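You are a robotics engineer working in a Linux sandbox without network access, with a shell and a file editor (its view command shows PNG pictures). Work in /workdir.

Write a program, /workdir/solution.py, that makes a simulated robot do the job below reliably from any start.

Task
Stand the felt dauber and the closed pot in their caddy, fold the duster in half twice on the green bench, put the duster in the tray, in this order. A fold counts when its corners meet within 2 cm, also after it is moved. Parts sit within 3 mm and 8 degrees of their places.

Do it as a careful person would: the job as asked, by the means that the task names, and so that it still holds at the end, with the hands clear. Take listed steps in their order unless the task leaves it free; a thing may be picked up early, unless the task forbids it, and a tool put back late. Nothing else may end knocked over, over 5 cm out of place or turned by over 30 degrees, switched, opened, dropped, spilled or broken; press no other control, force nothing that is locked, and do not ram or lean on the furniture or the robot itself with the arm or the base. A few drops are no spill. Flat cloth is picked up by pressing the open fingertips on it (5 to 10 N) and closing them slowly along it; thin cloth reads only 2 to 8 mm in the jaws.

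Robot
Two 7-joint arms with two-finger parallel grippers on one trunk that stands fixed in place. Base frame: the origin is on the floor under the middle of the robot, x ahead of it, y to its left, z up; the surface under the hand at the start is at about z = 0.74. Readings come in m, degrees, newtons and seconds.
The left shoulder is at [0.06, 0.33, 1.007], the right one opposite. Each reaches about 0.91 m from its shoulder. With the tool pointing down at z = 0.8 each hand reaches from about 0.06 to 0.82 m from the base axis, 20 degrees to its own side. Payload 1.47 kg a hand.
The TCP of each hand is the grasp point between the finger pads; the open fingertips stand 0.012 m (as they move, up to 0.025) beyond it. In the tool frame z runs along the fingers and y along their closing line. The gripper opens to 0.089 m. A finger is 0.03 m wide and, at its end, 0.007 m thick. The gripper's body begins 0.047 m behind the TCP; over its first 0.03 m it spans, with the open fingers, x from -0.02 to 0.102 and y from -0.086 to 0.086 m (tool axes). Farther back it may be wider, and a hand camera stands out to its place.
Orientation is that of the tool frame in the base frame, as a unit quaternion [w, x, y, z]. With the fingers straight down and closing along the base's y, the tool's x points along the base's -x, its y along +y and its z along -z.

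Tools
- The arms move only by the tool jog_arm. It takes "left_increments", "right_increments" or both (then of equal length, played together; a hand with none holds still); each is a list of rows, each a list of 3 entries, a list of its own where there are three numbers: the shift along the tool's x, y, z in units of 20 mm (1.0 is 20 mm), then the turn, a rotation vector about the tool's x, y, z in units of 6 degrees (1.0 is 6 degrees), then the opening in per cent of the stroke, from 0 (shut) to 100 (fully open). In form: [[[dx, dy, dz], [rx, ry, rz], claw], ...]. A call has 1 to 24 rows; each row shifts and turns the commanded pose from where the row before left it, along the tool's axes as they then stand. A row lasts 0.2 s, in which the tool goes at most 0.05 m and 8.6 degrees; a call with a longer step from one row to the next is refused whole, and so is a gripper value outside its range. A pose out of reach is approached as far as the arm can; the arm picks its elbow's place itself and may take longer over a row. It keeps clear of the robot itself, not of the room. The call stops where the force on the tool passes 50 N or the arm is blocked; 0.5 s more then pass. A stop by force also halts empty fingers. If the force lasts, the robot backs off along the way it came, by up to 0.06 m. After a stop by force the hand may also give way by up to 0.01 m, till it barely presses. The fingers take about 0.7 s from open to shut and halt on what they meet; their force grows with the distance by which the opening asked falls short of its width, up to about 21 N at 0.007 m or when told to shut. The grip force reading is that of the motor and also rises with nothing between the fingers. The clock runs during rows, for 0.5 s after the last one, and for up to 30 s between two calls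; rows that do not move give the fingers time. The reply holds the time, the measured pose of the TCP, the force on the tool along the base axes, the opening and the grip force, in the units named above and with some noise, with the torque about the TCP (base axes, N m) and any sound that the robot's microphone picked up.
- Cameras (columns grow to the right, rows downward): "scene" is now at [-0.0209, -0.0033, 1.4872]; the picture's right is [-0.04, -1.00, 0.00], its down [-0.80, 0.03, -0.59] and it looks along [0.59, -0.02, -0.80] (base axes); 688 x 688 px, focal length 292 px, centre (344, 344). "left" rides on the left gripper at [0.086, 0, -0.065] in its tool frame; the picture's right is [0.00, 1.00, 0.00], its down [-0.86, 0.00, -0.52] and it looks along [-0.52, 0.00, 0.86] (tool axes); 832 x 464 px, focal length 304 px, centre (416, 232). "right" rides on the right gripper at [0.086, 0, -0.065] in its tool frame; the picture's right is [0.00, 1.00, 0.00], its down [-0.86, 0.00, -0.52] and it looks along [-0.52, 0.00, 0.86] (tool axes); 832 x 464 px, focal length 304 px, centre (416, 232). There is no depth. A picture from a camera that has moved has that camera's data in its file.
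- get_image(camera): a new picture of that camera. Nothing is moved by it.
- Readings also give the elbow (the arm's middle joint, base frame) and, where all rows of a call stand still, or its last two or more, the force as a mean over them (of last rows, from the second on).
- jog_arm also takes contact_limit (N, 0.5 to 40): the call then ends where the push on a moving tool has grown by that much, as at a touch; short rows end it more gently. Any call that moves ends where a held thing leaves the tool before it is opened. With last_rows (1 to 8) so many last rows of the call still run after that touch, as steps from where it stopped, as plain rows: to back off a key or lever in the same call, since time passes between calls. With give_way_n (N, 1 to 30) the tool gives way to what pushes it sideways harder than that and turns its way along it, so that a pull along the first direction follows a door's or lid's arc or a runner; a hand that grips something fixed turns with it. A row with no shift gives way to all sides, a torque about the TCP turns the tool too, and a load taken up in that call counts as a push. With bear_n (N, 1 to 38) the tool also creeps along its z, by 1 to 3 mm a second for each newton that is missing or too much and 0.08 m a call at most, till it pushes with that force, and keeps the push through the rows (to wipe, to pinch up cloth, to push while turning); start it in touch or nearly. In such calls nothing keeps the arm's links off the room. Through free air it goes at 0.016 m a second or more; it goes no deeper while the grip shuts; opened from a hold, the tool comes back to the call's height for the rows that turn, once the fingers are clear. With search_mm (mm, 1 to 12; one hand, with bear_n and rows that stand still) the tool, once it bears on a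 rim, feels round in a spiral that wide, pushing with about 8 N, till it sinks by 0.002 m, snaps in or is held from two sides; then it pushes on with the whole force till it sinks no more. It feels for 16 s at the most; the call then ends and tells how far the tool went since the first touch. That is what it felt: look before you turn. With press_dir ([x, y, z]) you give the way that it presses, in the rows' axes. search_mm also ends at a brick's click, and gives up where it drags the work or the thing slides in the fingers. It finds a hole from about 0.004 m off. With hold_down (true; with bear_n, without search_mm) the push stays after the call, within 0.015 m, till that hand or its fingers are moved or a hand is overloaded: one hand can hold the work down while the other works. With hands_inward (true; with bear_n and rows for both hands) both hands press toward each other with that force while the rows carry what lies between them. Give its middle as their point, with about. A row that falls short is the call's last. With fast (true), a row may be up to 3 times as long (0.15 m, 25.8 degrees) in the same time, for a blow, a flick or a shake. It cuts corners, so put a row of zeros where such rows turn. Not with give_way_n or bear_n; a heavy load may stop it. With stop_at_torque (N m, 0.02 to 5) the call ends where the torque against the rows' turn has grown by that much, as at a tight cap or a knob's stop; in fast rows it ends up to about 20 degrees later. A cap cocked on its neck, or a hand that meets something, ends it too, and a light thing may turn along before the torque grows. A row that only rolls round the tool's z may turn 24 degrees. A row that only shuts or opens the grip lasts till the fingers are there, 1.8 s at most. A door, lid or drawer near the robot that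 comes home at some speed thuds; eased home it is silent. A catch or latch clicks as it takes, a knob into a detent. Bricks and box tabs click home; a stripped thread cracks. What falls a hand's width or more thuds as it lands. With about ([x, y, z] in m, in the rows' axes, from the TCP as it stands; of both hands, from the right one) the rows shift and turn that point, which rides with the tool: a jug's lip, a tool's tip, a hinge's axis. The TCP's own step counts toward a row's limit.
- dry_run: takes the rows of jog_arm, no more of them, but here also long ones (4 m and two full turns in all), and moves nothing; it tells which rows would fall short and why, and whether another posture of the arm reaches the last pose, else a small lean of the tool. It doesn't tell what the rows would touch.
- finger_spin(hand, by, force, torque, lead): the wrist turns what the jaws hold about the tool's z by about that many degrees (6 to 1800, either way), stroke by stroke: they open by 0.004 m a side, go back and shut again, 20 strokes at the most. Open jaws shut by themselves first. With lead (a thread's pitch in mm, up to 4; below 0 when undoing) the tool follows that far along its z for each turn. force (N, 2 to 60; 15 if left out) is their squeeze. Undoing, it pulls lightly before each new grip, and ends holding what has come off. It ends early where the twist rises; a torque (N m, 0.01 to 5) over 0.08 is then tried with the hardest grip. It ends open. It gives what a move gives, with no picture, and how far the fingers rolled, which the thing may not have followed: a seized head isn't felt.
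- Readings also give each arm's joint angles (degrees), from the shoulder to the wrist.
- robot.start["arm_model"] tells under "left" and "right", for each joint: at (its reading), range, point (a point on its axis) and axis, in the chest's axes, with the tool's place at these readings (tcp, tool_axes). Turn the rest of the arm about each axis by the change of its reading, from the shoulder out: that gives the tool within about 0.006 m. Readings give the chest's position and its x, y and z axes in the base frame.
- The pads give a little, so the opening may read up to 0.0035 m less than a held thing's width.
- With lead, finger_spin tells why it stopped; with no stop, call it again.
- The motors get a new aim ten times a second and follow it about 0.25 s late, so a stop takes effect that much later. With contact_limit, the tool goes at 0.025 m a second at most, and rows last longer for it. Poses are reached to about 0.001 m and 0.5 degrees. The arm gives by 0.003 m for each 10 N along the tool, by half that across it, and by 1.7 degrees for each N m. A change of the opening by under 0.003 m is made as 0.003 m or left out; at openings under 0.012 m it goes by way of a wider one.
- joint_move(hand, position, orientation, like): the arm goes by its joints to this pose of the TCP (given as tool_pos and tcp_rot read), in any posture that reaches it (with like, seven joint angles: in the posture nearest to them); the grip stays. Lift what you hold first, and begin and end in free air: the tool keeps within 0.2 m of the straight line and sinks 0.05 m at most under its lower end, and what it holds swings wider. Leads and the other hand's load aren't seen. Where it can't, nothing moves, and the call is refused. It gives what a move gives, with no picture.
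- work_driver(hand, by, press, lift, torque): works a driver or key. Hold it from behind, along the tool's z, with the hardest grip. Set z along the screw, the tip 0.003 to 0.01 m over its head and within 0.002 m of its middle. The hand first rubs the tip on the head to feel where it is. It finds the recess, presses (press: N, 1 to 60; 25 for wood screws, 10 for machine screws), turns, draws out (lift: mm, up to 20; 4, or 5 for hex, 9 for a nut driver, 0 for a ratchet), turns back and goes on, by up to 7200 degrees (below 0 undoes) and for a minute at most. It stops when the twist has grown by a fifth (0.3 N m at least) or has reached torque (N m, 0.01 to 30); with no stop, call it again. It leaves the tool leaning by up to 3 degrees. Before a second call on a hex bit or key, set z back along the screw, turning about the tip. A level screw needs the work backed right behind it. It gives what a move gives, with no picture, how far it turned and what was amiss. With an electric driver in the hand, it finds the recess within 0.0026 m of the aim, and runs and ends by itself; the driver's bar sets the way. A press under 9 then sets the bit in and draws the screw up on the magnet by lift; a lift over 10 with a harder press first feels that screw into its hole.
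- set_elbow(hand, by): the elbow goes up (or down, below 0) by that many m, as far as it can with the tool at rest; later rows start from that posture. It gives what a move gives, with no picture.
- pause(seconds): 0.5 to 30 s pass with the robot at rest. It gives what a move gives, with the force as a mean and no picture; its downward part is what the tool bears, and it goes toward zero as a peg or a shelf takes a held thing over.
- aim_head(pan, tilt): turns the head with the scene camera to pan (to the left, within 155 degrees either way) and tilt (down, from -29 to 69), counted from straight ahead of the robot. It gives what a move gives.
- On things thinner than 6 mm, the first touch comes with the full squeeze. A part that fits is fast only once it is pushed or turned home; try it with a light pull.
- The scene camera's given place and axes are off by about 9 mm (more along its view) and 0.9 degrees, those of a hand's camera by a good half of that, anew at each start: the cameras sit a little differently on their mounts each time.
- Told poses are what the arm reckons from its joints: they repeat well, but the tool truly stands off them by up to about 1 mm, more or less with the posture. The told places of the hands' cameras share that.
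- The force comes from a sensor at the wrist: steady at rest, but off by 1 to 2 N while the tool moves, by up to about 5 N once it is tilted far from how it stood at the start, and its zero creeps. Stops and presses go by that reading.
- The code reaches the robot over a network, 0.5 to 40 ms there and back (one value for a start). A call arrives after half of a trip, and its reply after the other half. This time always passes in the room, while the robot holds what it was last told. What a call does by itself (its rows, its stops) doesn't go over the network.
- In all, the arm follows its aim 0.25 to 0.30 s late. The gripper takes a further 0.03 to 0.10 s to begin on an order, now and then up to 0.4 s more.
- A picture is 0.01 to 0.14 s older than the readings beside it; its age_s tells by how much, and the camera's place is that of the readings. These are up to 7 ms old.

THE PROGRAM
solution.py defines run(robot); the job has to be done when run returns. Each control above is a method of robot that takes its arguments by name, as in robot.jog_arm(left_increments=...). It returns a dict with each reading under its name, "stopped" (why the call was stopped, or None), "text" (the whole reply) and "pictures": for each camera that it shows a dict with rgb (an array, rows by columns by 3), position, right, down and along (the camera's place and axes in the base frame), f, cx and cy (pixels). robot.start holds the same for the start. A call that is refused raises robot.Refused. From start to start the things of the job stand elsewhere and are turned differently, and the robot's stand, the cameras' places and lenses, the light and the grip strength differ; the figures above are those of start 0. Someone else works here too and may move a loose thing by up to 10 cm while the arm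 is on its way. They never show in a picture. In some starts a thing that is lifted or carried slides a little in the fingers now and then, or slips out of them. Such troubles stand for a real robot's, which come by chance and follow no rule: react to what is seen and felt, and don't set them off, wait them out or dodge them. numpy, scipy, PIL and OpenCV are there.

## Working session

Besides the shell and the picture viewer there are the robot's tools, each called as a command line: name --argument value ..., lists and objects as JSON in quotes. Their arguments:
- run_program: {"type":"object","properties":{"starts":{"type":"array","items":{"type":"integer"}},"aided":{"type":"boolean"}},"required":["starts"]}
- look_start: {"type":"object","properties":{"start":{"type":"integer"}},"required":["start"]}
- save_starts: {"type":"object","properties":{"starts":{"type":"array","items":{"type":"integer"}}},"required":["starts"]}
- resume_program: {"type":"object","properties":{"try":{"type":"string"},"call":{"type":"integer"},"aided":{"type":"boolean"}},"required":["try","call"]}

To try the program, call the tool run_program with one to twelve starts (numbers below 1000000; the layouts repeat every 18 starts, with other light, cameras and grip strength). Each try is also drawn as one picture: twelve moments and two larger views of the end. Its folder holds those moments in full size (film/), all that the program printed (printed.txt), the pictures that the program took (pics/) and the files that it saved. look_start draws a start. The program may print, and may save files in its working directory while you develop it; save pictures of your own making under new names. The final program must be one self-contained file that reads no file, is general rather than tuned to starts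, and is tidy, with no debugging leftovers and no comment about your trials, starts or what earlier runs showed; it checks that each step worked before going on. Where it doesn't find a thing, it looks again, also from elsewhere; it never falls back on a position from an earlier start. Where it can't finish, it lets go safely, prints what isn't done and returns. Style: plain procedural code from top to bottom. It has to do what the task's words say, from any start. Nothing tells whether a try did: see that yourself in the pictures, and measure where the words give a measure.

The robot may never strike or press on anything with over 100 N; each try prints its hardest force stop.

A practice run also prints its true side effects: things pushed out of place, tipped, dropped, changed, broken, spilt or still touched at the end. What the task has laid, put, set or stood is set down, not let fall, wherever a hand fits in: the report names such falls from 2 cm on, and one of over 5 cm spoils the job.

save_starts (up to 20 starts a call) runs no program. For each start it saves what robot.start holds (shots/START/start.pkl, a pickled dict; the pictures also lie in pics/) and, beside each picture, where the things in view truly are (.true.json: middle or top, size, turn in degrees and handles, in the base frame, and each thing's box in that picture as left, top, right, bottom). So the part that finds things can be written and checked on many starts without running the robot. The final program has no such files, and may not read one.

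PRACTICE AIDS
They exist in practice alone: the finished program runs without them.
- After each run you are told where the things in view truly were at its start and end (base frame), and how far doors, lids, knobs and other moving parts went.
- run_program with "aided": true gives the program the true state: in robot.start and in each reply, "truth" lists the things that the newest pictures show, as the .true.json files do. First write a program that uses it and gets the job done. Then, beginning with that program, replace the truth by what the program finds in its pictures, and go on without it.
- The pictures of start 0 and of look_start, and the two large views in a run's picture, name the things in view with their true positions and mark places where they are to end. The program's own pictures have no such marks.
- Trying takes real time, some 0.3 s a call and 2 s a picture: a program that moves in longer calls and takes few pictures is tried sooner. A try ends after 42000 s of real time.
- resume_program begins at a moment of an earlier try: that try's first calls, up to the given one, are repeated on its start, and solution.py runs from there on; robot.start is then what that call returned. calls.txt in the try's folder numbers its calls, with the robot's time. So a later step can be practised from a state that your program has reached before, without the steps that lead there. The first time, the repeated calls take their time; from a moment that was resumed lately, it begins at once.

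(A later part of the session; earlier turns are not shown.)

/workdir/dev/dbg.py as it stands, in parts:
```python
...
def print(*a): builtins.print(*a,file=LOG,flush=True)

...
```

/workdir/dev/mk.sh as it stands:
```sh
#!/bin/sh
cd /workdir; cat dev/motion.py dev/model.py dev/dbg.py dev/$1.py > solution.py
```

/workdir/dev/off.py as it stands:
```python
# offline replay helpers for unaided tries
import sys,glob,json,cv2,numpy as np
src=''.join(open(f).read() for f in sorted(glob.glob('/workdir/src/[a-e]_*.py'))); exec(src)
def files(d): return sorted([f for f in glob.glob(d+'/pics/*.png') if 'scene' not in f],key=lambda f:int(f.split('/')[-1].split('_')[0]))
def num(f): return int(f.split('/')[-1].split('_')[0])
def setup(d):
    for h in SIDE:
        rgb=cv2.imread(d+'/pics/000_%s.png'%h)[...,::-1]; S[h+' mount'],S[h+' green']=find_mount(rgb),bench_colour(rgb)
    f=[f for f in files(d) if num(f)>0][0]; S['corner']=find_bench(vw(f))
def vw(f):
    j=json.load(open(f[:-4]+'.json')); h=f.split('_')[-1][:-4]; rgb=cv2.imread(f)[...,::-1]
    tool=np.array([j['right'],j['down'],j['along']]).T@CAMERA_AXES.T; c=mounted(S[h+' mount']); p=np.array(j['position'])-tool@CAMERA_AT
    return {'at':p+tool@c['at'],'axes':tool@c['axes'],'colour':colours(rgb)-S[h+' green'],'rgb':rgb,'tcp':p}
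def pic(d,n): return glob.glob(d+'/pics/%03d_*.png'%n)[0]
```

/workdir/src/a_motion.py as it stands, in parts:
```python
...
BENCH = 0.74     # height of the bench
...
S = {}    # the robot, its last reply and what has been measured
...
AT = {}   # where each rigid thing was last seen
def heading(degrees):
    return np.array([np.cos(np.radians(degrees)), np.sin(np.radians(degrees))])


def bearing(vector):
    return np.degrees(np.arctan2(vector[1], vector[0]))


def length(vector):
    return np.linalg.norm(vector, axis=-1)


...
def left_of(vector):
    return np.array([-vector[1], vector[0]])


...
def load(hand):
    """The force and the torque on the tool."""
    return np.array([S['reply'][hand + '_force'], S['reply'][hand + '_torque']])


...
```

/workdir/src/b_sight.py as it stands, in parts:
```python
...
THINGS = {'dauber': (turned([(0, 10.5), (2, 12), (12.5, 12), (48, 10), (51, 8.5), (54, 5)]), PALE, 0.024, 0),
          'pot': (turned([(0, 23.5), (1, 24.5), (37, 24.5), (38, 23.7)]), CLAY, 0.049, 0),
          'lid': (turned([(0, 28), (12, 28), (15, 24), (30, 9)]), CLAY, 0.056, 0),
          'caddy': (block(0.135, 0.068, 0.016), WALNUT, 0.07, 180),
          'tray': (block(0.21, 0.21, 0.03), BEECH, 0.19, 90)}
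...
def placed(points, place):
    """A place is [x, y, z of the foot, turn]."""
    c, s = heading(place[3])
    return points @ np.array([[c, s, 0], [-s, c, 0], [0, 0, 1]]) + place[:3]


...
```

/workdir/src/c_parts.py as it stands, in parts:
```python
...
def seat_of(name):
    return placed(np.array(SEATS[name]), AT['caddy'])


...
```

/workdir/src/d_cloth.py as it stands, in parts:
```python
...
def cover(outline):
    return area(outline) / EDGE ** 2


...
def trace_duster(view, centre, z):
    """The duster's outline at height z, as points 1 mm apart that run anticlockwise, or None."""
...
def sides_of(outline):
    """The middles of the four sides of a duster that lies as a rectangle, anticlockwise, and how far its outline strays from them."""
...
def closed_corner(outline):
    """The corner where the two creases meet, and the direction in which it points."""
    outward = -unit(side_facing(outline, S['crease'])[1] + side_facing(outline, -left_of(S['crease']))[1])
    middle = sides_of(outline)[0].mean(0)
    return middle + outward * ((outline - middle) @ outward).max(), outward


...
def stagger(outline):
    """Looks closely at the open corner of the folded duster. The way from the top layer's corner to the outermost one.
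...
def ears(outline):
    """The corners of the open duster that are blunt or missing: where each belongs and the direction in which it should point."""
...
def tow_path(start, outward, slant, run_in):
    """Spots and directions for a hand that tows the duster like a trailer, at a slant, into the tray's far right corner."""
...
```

View /workdir/dev/v.jpg

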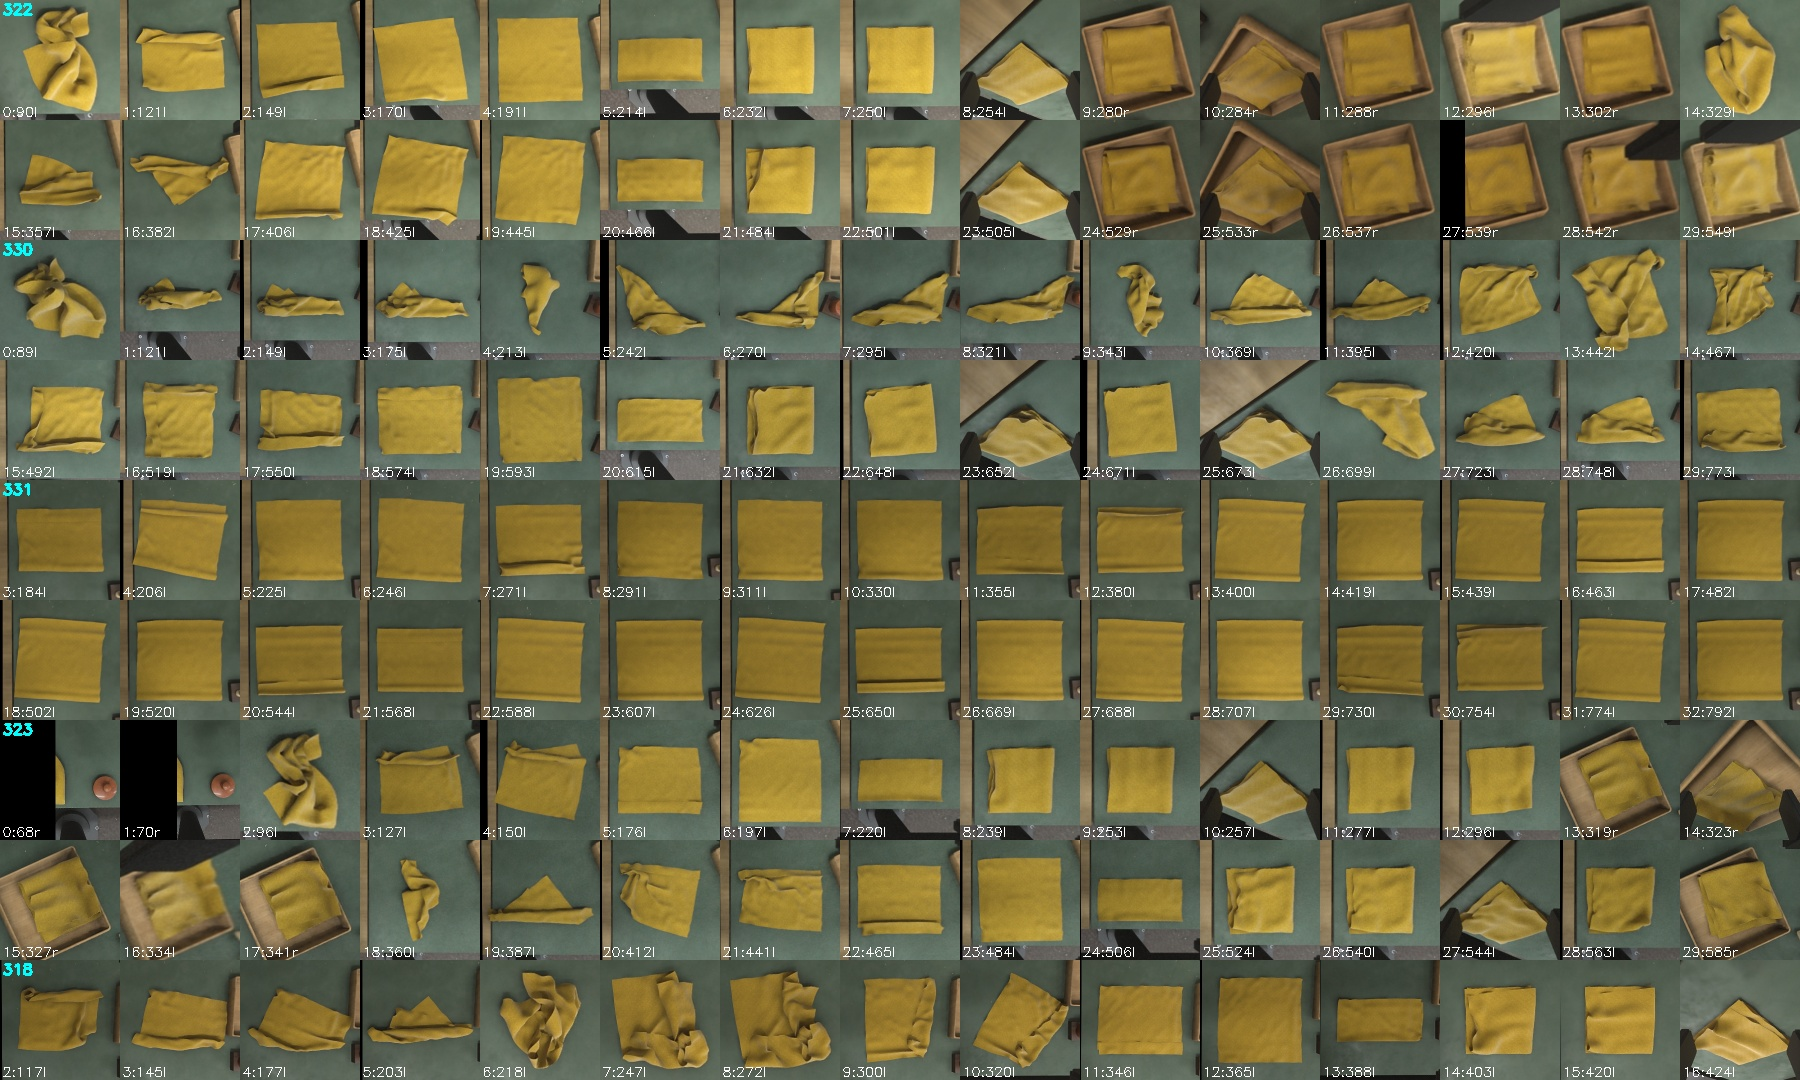

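```bash
cd /workdir/dev; python3 uv.py 184 300 '322:9:10' '322:24:25' '323:11:14' '323:29:30' ; cat > t6.py <<'EOF'
from off import *
for run,st,ns in ((184,331,(225,246,291,311,330,400,419,482,588,669)),(183,309,(254,275,295,364,384,517)),(184,319,(203,224,293,312,332)),(184,321,(191,214,570,591))):
    d='/workdir/runs/%d_start%d'%(run,st); setup(d); AT.clear(); AT['tray']=np.array([.6,-.2,.74,0]); out=[]
    for n in ns:
        v=vw(pic(d,n)); o=trace_duster(v,v['tcp'][:2]-[0,0.09],BENCH+0.002); m,s=sides_of(o); L=length(m[:2]-m[2:]); L=L if abs((m[0]-m[2])[0])>0.1 else L[::-1]
        out.append('%d:%.3f x%.0f y%.0f s%.0f e%d'%(n,cover(o),*(L*1000),s*1000,len(ears(o))))
    print(st,' | '.join(out))
EOF
python3 t6.py
```

```text
331 225:0.966 x298 y311 s10 e0 | 246:0.969 x298 y312 s13 e0 | 291:0.919 x281 y314 s8 e0 | 311:0.966 x297 y313 s10 e0 | 330:0.962 x295 y313 s10 e0 | 400:0.980 x301 y314 s9 e0 | 419:0.979 x300 y313 s7 e0 | 482:0.978 x299 y315 s11 e0 | 588:0.985 x300 y314 s7 e0 | 669:0.978 x298 y315 s7 e0
309 254:0.916 x283 y313 s8 e0 | 275:0.967 x296 y314 s9 e0 | 295:0.969 x296 y314 s6 e0 | 364:0.967 x297 y312 s7 e0 | 384:0.978 x299 y313 s8 e0 | 517:1.024 x316 y314 s8 e0
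319 203:0.939 x311 y294 s18 e1 | 224:0.958 x316 y294 s19 e1 | 293:0.963 x296 y313 s10 e0 | 312:0.966 x297 y312 s9 e1 | 332:0.968 x297 y312 s10 e1
321 191:1.016 x317 y312 s13 e0 | 214:0.542 x161 y324 s14 e1 | 570:1.021 x314 y314 s15 e0 | 591:0.533 x160 y320 s12 e1
```

View /workdir/dev/v.jpg

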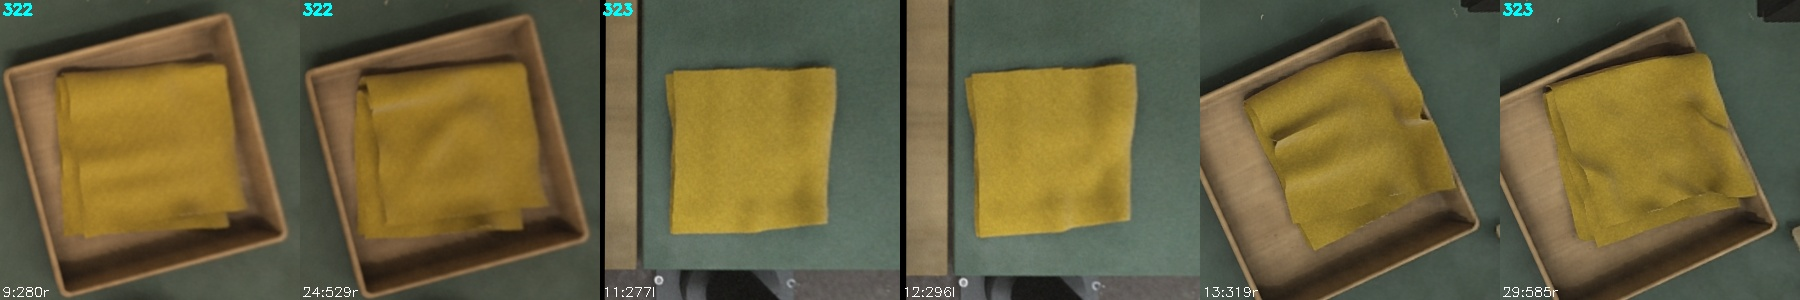

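```bash
cd /workdir/dev; cat > tw.py <<'EOF'
import off; from off import *
import pickle
LAY={0:((.496,-.263,-86),(.69,-.236,-115)),1:((.397,-.249,-96),(.581,-.246,-82)),2:((.46,-.245,-75),(.649,-.207,-81)),3:((.4,-.1,-90),(.589,-.086,-80)),4:((.517,-.281,-90),(.699,-.223,-75)),5:((.511,-.266,-82),(.707,-.244,-70)),6:((.502,-.127,-113),(.704,-.176,-94)),7:((.339,-.058,94),(.563,-.161,-93)),8:((.555,-.335,-90),(.739,-.306,-83)),9:((.55,-.15,-90),(.726,-.149,-101)),10:((.469,-.256,-92),(.647,-.24,-88)),11:((.335,-.141,-95),(.54,-.164,-68)),12:((.362,-.191,-90),(.554,-.215,-93)),13:((.362,-.253,-96),(.554,-.174,-108)),14:((.379,-.198,-100),(.576,-.152,-98)),15:((.438,-.146,-92),(.633,-.104,-96)),16:((.443,-.146,-100),(.642,-.118,-76)),17:((.446,-.237,-93),(.646,-.224,-66))}
def lay(st):
    c,t=LAY[st%18]; AT.clear(); AT['caddy']=np.r_[c[:2],.74,c[2]]; AT['tray']=np.r_[t[:2],.74,t[2]]
if __name__=='__main__':
  R=[]
  for d in sorted(sum([glob.glob('/workdir/runs/%s_*'%r) for r in sys.argv[1:]],[])):
    st=int(d.split('start')[1])
    if st in (320,327): continue
    setup(d); lay(st); F=files(d); last=None
    for a,b in zip(F,F[1:]):
        if num(b)<150 or json.load(open(b[:-4]+'.json'))['position'][2]>0.915: continue
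        va,vb=vw(a),vw(b); intray=length(vb['tcp'][:2]-AT['tray'][:2])<0.16
        o=trace_duster(va,vb['tcp'][:2],BENCH+(0.01 if intray else 0.002)); S['crease']=heading(bearing(o.mean(0)-vb['tcp'][:2])+45)
        off.look=lambda h: vb; off.park=lambda h:0; off.hover=lambda *a:0; off.nearer_hand=lambda s:'left'
        e=stagger(o); e=1000*np.array([-e@-left_of(S['crease']),-e@S['crease']]); c,w=closed_corner(o)
        if intray and last: R.append(dict(st=st,n=num(b),e0=last[0],e1=e,c=last[1],w=last[2],calls=num(b)-last[3],o=o,w1=w)); last=None
        elif not intray: last=(e,c,w,num(b))
  pickle.dump(R,open('tw.pkl','wb'))
EOF
python3 tw.py 183 184; cat > tw2.py <<'EOF'
from tw import *
R=pickle.load(open('tw.pkl','rb')); T=[]
for r in sorted(R,key=lambda r:length(r['e1'])-length(r['e0'])):
    lay(r['st']); sp,wy=min((tow_path(r['c']-0.05*r['w'],r['w'],s,ri) for s in (35,40,45) for ri in np.arange(0.06,0.27,0.02)),key=toil)
    im=np.full((200,200,3),255,np.uint8); c0=AT['tray'][:2]+[-0.12,0.15]; px=lambda p:(100-(np.array(p)[...,:2]-c0)[...,::-1]*330).astype(np.int32)
    for n in ('tray','caddy'): cv2.polylines(im,[cv2.convexHull(px(placed(THINGS[n][0],AT[n])))],True,(0,0,0),2)
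    cv2.circle(im,tuple(map(int,px(seat_of('pot')))),9,(0,0,255),-1)
    for k,col in ((0,(255,0,0)),(1,(0,160,0)),(-1,(0,0,255))): cv2.polylines(im,[px(sp-abs(k)*0.063*wy+k*0.113*wy[:,::-1]*[-1,1])],False,col,1)
    cv2.polylines(im,[px(r['o'])],True,(0,160,220),1)
    cv2.putText(im,'L%d c%d %.0f>%.0f (%.0f %.0f)'%(r['st']%18,r['calls'],length(r['e0']),length(r['e1']),*(r['e1']-r['e0'])),(2,192),0,0.45,(0,0,0),1); cv2.rectangle(im,(0,0),(199,199),(150,150,150)); T.append(im)
T+=[T[0]*0]*(-len(T)%9); cv2.imwrite('v.jpg',np.vstack([np.hstack(T[i:i+9]) for i in range(0,len(T),9)]))
EOF
python3 tw2.py
```

```text
(no output)
```

View /workdir/dev/v.jpg

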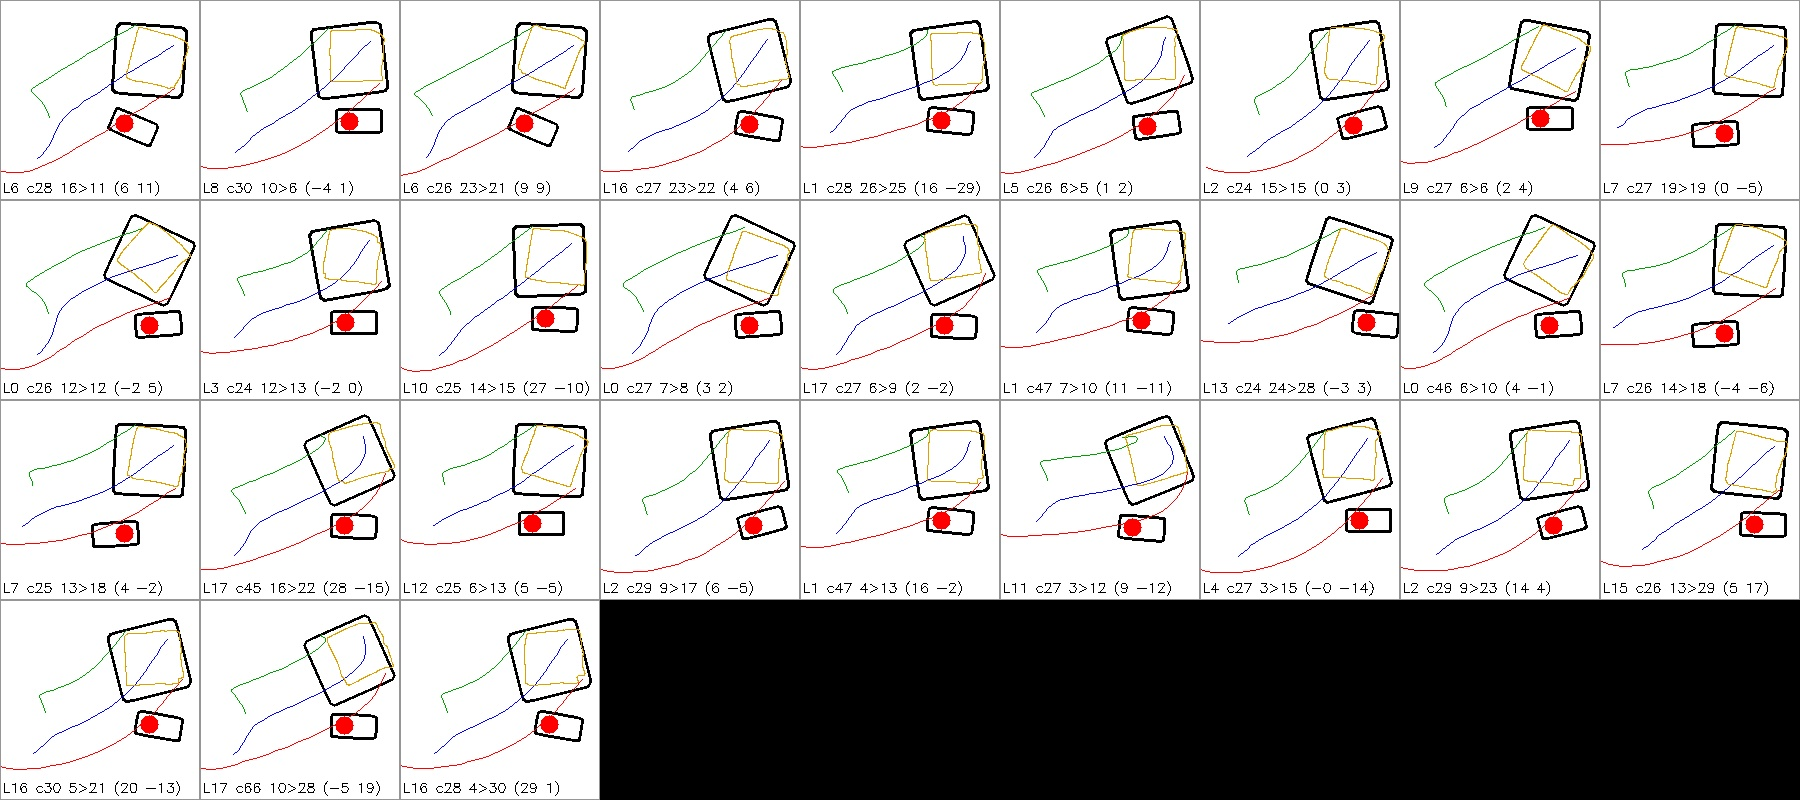

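```bash
cd /workdir/dev; python3 uv.py 184 360 '331:5:6' '331:8:10' '331:14:15' '331:23:24' '319:3:5' '319:8:10' '319:15:16'; python3 - <<'EOF'
import cv2
a=cv2.imread('/workdir/dev/v.jpg'); l=cv2.cvtColor(a,cv2.COLOR_BGR2LAB); l[...,0]=cv2.createCLAHE(3,(15,6)).apply(l[...,0]); cv2.imwrite('/workdir/dev/v.jpg',cv2.cvtColor(l,cv2.COLOR_LAB2BGR))
EOF
```

```text
(no output)
```

View /workdir/dev/v.jpg

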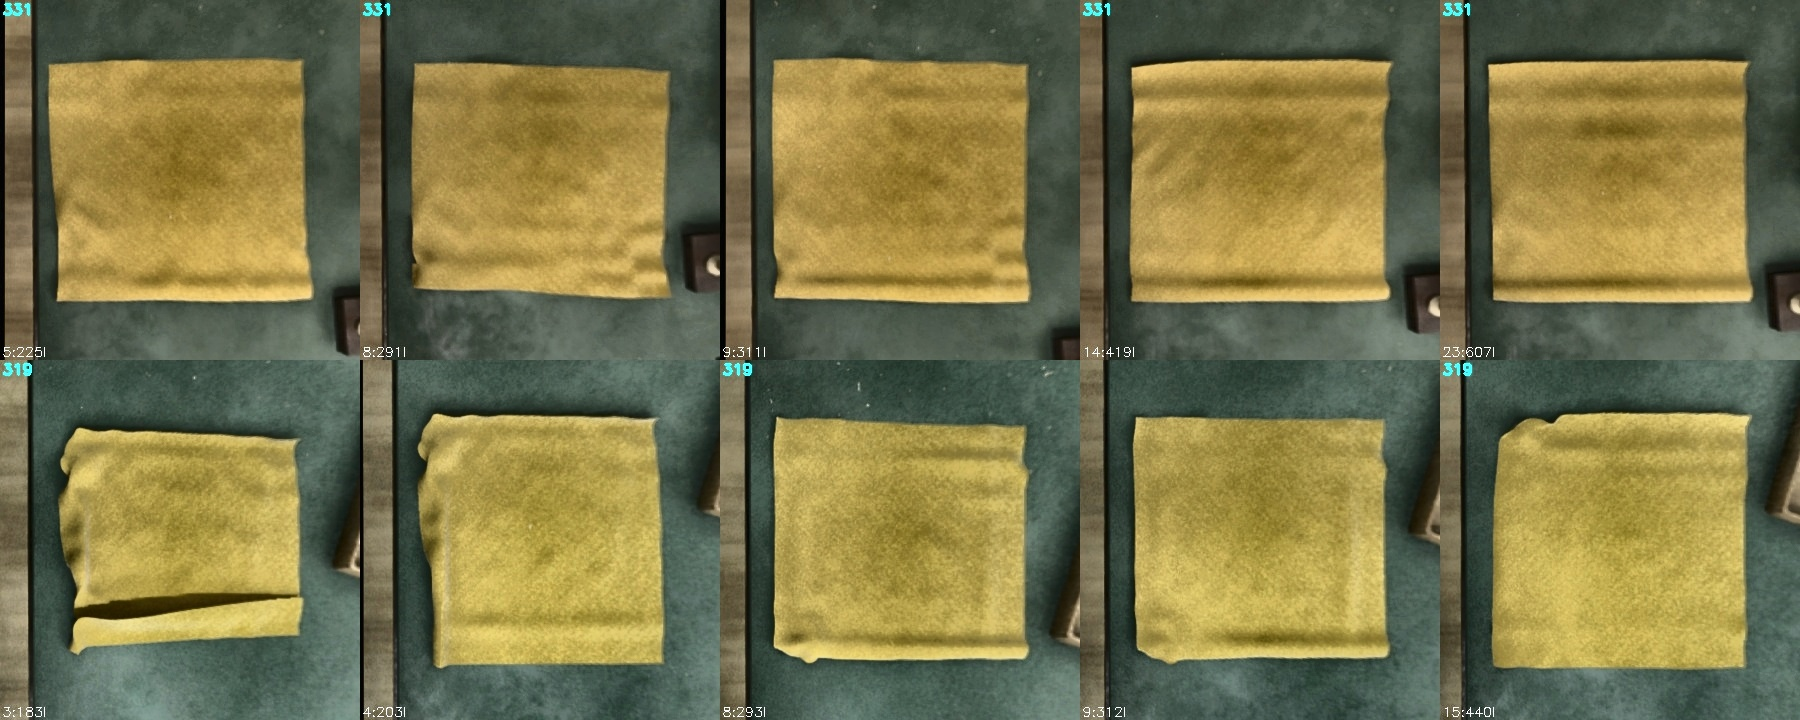

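```bash
cd /workdir/dev; grep -l "fast" x*.py ../src_bak*/d_cloth.py ../runs/*/solution.py 2>/dev/null | sed 's/_start.*//' | uniq | tr '\n' ' '; grep -h "fast" x*.py | cut -c1-200 | head -8; cat resume.py | head -30; cat xs.py | head -20
```

```text
x12.py x3.py ../src_bak4/d_cloth.py ../runs/036 ../runs/072 ../runs/073 ../runs/074 ../runs/075 ../runs/076 ../runs/077         carry_pair([(top,z,90,0) for z in (1.17,1.17,1.08,1.08,1.17,1.17,1.09,1.09)],span,0.1,fast=True); shot('updown')
        carry_pair([(top+s*way,1.09,90,0) for s in (0.07,0.07,-0.03,-0.03,0.07,0.07,0,0)],span,0.11,fast=True); shot('tofro')
            play({h:[base[h]+d*k for k in (1,0,1,0,1,0,1,0,0,0,0,0,0,0,0)] for h in SIDE},fast=True); cs('shaken %s %s'%(amp,state()))
# resume.py RUN K EXPERIMENT : builds a solution.py that goes on from the K-th look at the duster
from o2 import *
import pickle,re,os,base64
run_,k,exp=sys.argv[1],int(sys.argv[2]),sys.argv[3]
d='/workdir/runs/'+run_; D=pickle.load(open(d+'/data.pkl','rb'))[k]
if 'S' in D: st=D['S']; aim=D['AIM']
else:
    calib(d); s0,_=load0(int(run_.split('start')[1])%18); AT.update(D['AT']); S['corner']=D['corner']; mark_out()
    st={k:v for k,v in S.items() if k!='robot'}; st.update(model=s0['arm_model'],chest=np.array(s0['chest position']),trailing=np.zeros(2))
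    aim={'left':np.r_[S['patch']+[0,0.09],1.12,270,0,0,100],'right':np.array([0.42,-0.56,1.06,-150,0,0,100])}
st['in vain']=[]
def plain(v): return {k:plain(x) for k,x in v.items()} if isinstance(v,dict) else ('np',v.tolist()) if isinstance(v,np.ndarray) else v
code='''
array=np.array
def _un(v): return {k:_un(x) for k,x in v.items()} if isinstance(v,dict) else np.array(v[1]) if isinstance(v,tuple) and v[0]=='np' else v
def _run(robot):
    S.update(_un(%r)); AT.update(_un(%r)); AIM.update(_un(%r)); S['robot']=robot; S['reply']=robot.pause(seconds=0.5)
    experiment()
'''%(plain(st),plain(D['AT']),plain(aim))
open('/workdir/solution.py','w').write(''.join(open(f).read() for f in sorted(glob.glob('/workdir/src/[a-ez]_*.py')))+code+open('/workdir/dev/'+exp).read())
compile(open('/workdir/solution.py').read(),'s','exec')
print([l[:60] for l in open(d+'/calls.txt') if 'get_image' in l and abs(float(re.findall(r'[\d.]+',l)[1])-D['time'])<1.5])
SN=[]
def snap(hand,tag):
    p=S['robot'].get_image(camera=hand)['pictures'][hand]['rgb']
    im=cv2.convertScaleAbs(cv2.resize(np.ascontiguousarray(p[134:464,191:641,::-1]),(375,275)),alpha=1.4); cv2.putText(im,tag+' w%.1f'%(1000*width(hand)),(4,16),0,0.55,(255,255,255),1); SN.append(im)
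    r=SN+[im*0]*(-len(SN)%4); cv2.imwrite('snap.jpg',np.vstack([np.hstack(r[k:k+4]) for k in range(0,len(r),4)]))
    log('  ',tag,'z%.1f'%(pos(hand)[2]*1000-765),'w%.1f'%(1000*width(hand)),load(hand).round(2).tolist(),gaps().split(' top')[0])
def zoom(hand,tag):
    p=S['robot'].get_image(camera=hand)['pictures'][hand]['rgb']
    im=cv2.convertScaleAbs(cv2.resize(np.ascontiguousarray(p[205:315,341:491,::-1]),(375,275),interpolation=cv2.INTER_CUBIC),alpha=1.7); cv2.putText(im,tag+' w%.1f'%(1000*width(hand)),(4,16),0,0.55,(255,255,255),1); SN.append(im)
    r=SN+[im*0]*(-len(SN)%4); cv2.imwrite('snap.jpg',np.vstack([np.hstack(r[k:k+4]) for k in range(0,len(r),4)]))
```

```bash
cd /workdir/src; wc -l *.py; cat mk.sh; cat e_main.py
```

```text
  219 a_motion.py
  224 b_sight.py
  144 c_parts.py
  631 d_cloth.py
   67 e.py
   54 e_main.py
  106 z_dev.py
 1445 total
#!/bin/sh
cd /workdir/src
if [ "$1" = final ]; then cat [a-e]_*.py > ../solution.py; else cat [a-e]_*.py z_*.py $1 > ../solution.py; fi
python3 -m pyflakes ../solution.py 2>/dev/null || python3 -m py_compile ../solution.py


# ---------------------------------------------------------------- the job

def begin(robot):
    S.update(robot=robot, reply=robot.start, model=robot.start['arm_model'], chest=np.array(robot.start['chest position']))
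    AT.clear()
    for hand, side in SIDE.items():
        picture = robot.start['pictures'][hand]['rgb']
        S[hand + ' mount'], S[hand + ' green'] = find_mount(picture), bench_colour(picture)
        yaw = bearing(pos(hand) - shoulder(hand)) + side * (robot.start[hand + '_joint angles'][6] + 170)
        AIM[hand] = np.array([0, 0, 0, yaw, 0, 0, 100.])
        AIM[hand] = measured(hand)


def do_job():
    """Does the steps in their order. Gives what is not done, or None."""
    hover('left', (0.42, 0.42), 1.08, 270)
    S['corner'] = find_bench(look('left'))
    if not survey(['caddy', 'dauber', 'pot', 'lid', 'tray']):
        return 'nothing is put away, since the caddy, the tray or one of the parts was not found'
    for name in ('dauber', 'pot', 'lid'):
        if not stow(name):
            return f'the {name} is not in its place, and the steps after that are left'
    while time_left() > ROUND:
        survey(['tray'])
        mark_out()
        outline = fold_duster()
        if outline is None:
            return 'the duster is not folded and not in the tray'
        if lay_in_tray(outline):
            return next((f'the {name} has left its place' for name in ('dauber', 'lid') if not stow(name)), None)
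    return 'the duster is not seen to lie in the tray with its corners together'


def set_down(hand):
    """Lowers what the hand still holds till it bears, and lets go."""
    AIM[hand] = measured(hand)
    if 0.0008 < width(hand) < 0.06 and S['reply'][hand + '_grip_force'] > 3:
        move(hand, z=BENCH + TIP + 0.005, grip=0, step=0.005, contact_limit=4)
    release([hand], 100)


def run(robot):
    begin(robot)
    try:
        left_over = do_job()
    except robot.Refused as refusal:
        left_over = f'the job was broken off, since the robot refused a move ({refusal})'
        for hand in SIDE:
            set_down(hand)
    for hand in SIDE:
        park(hand)
    print(f'Not done: {left_over}.' if left_over else 'Done.')
```

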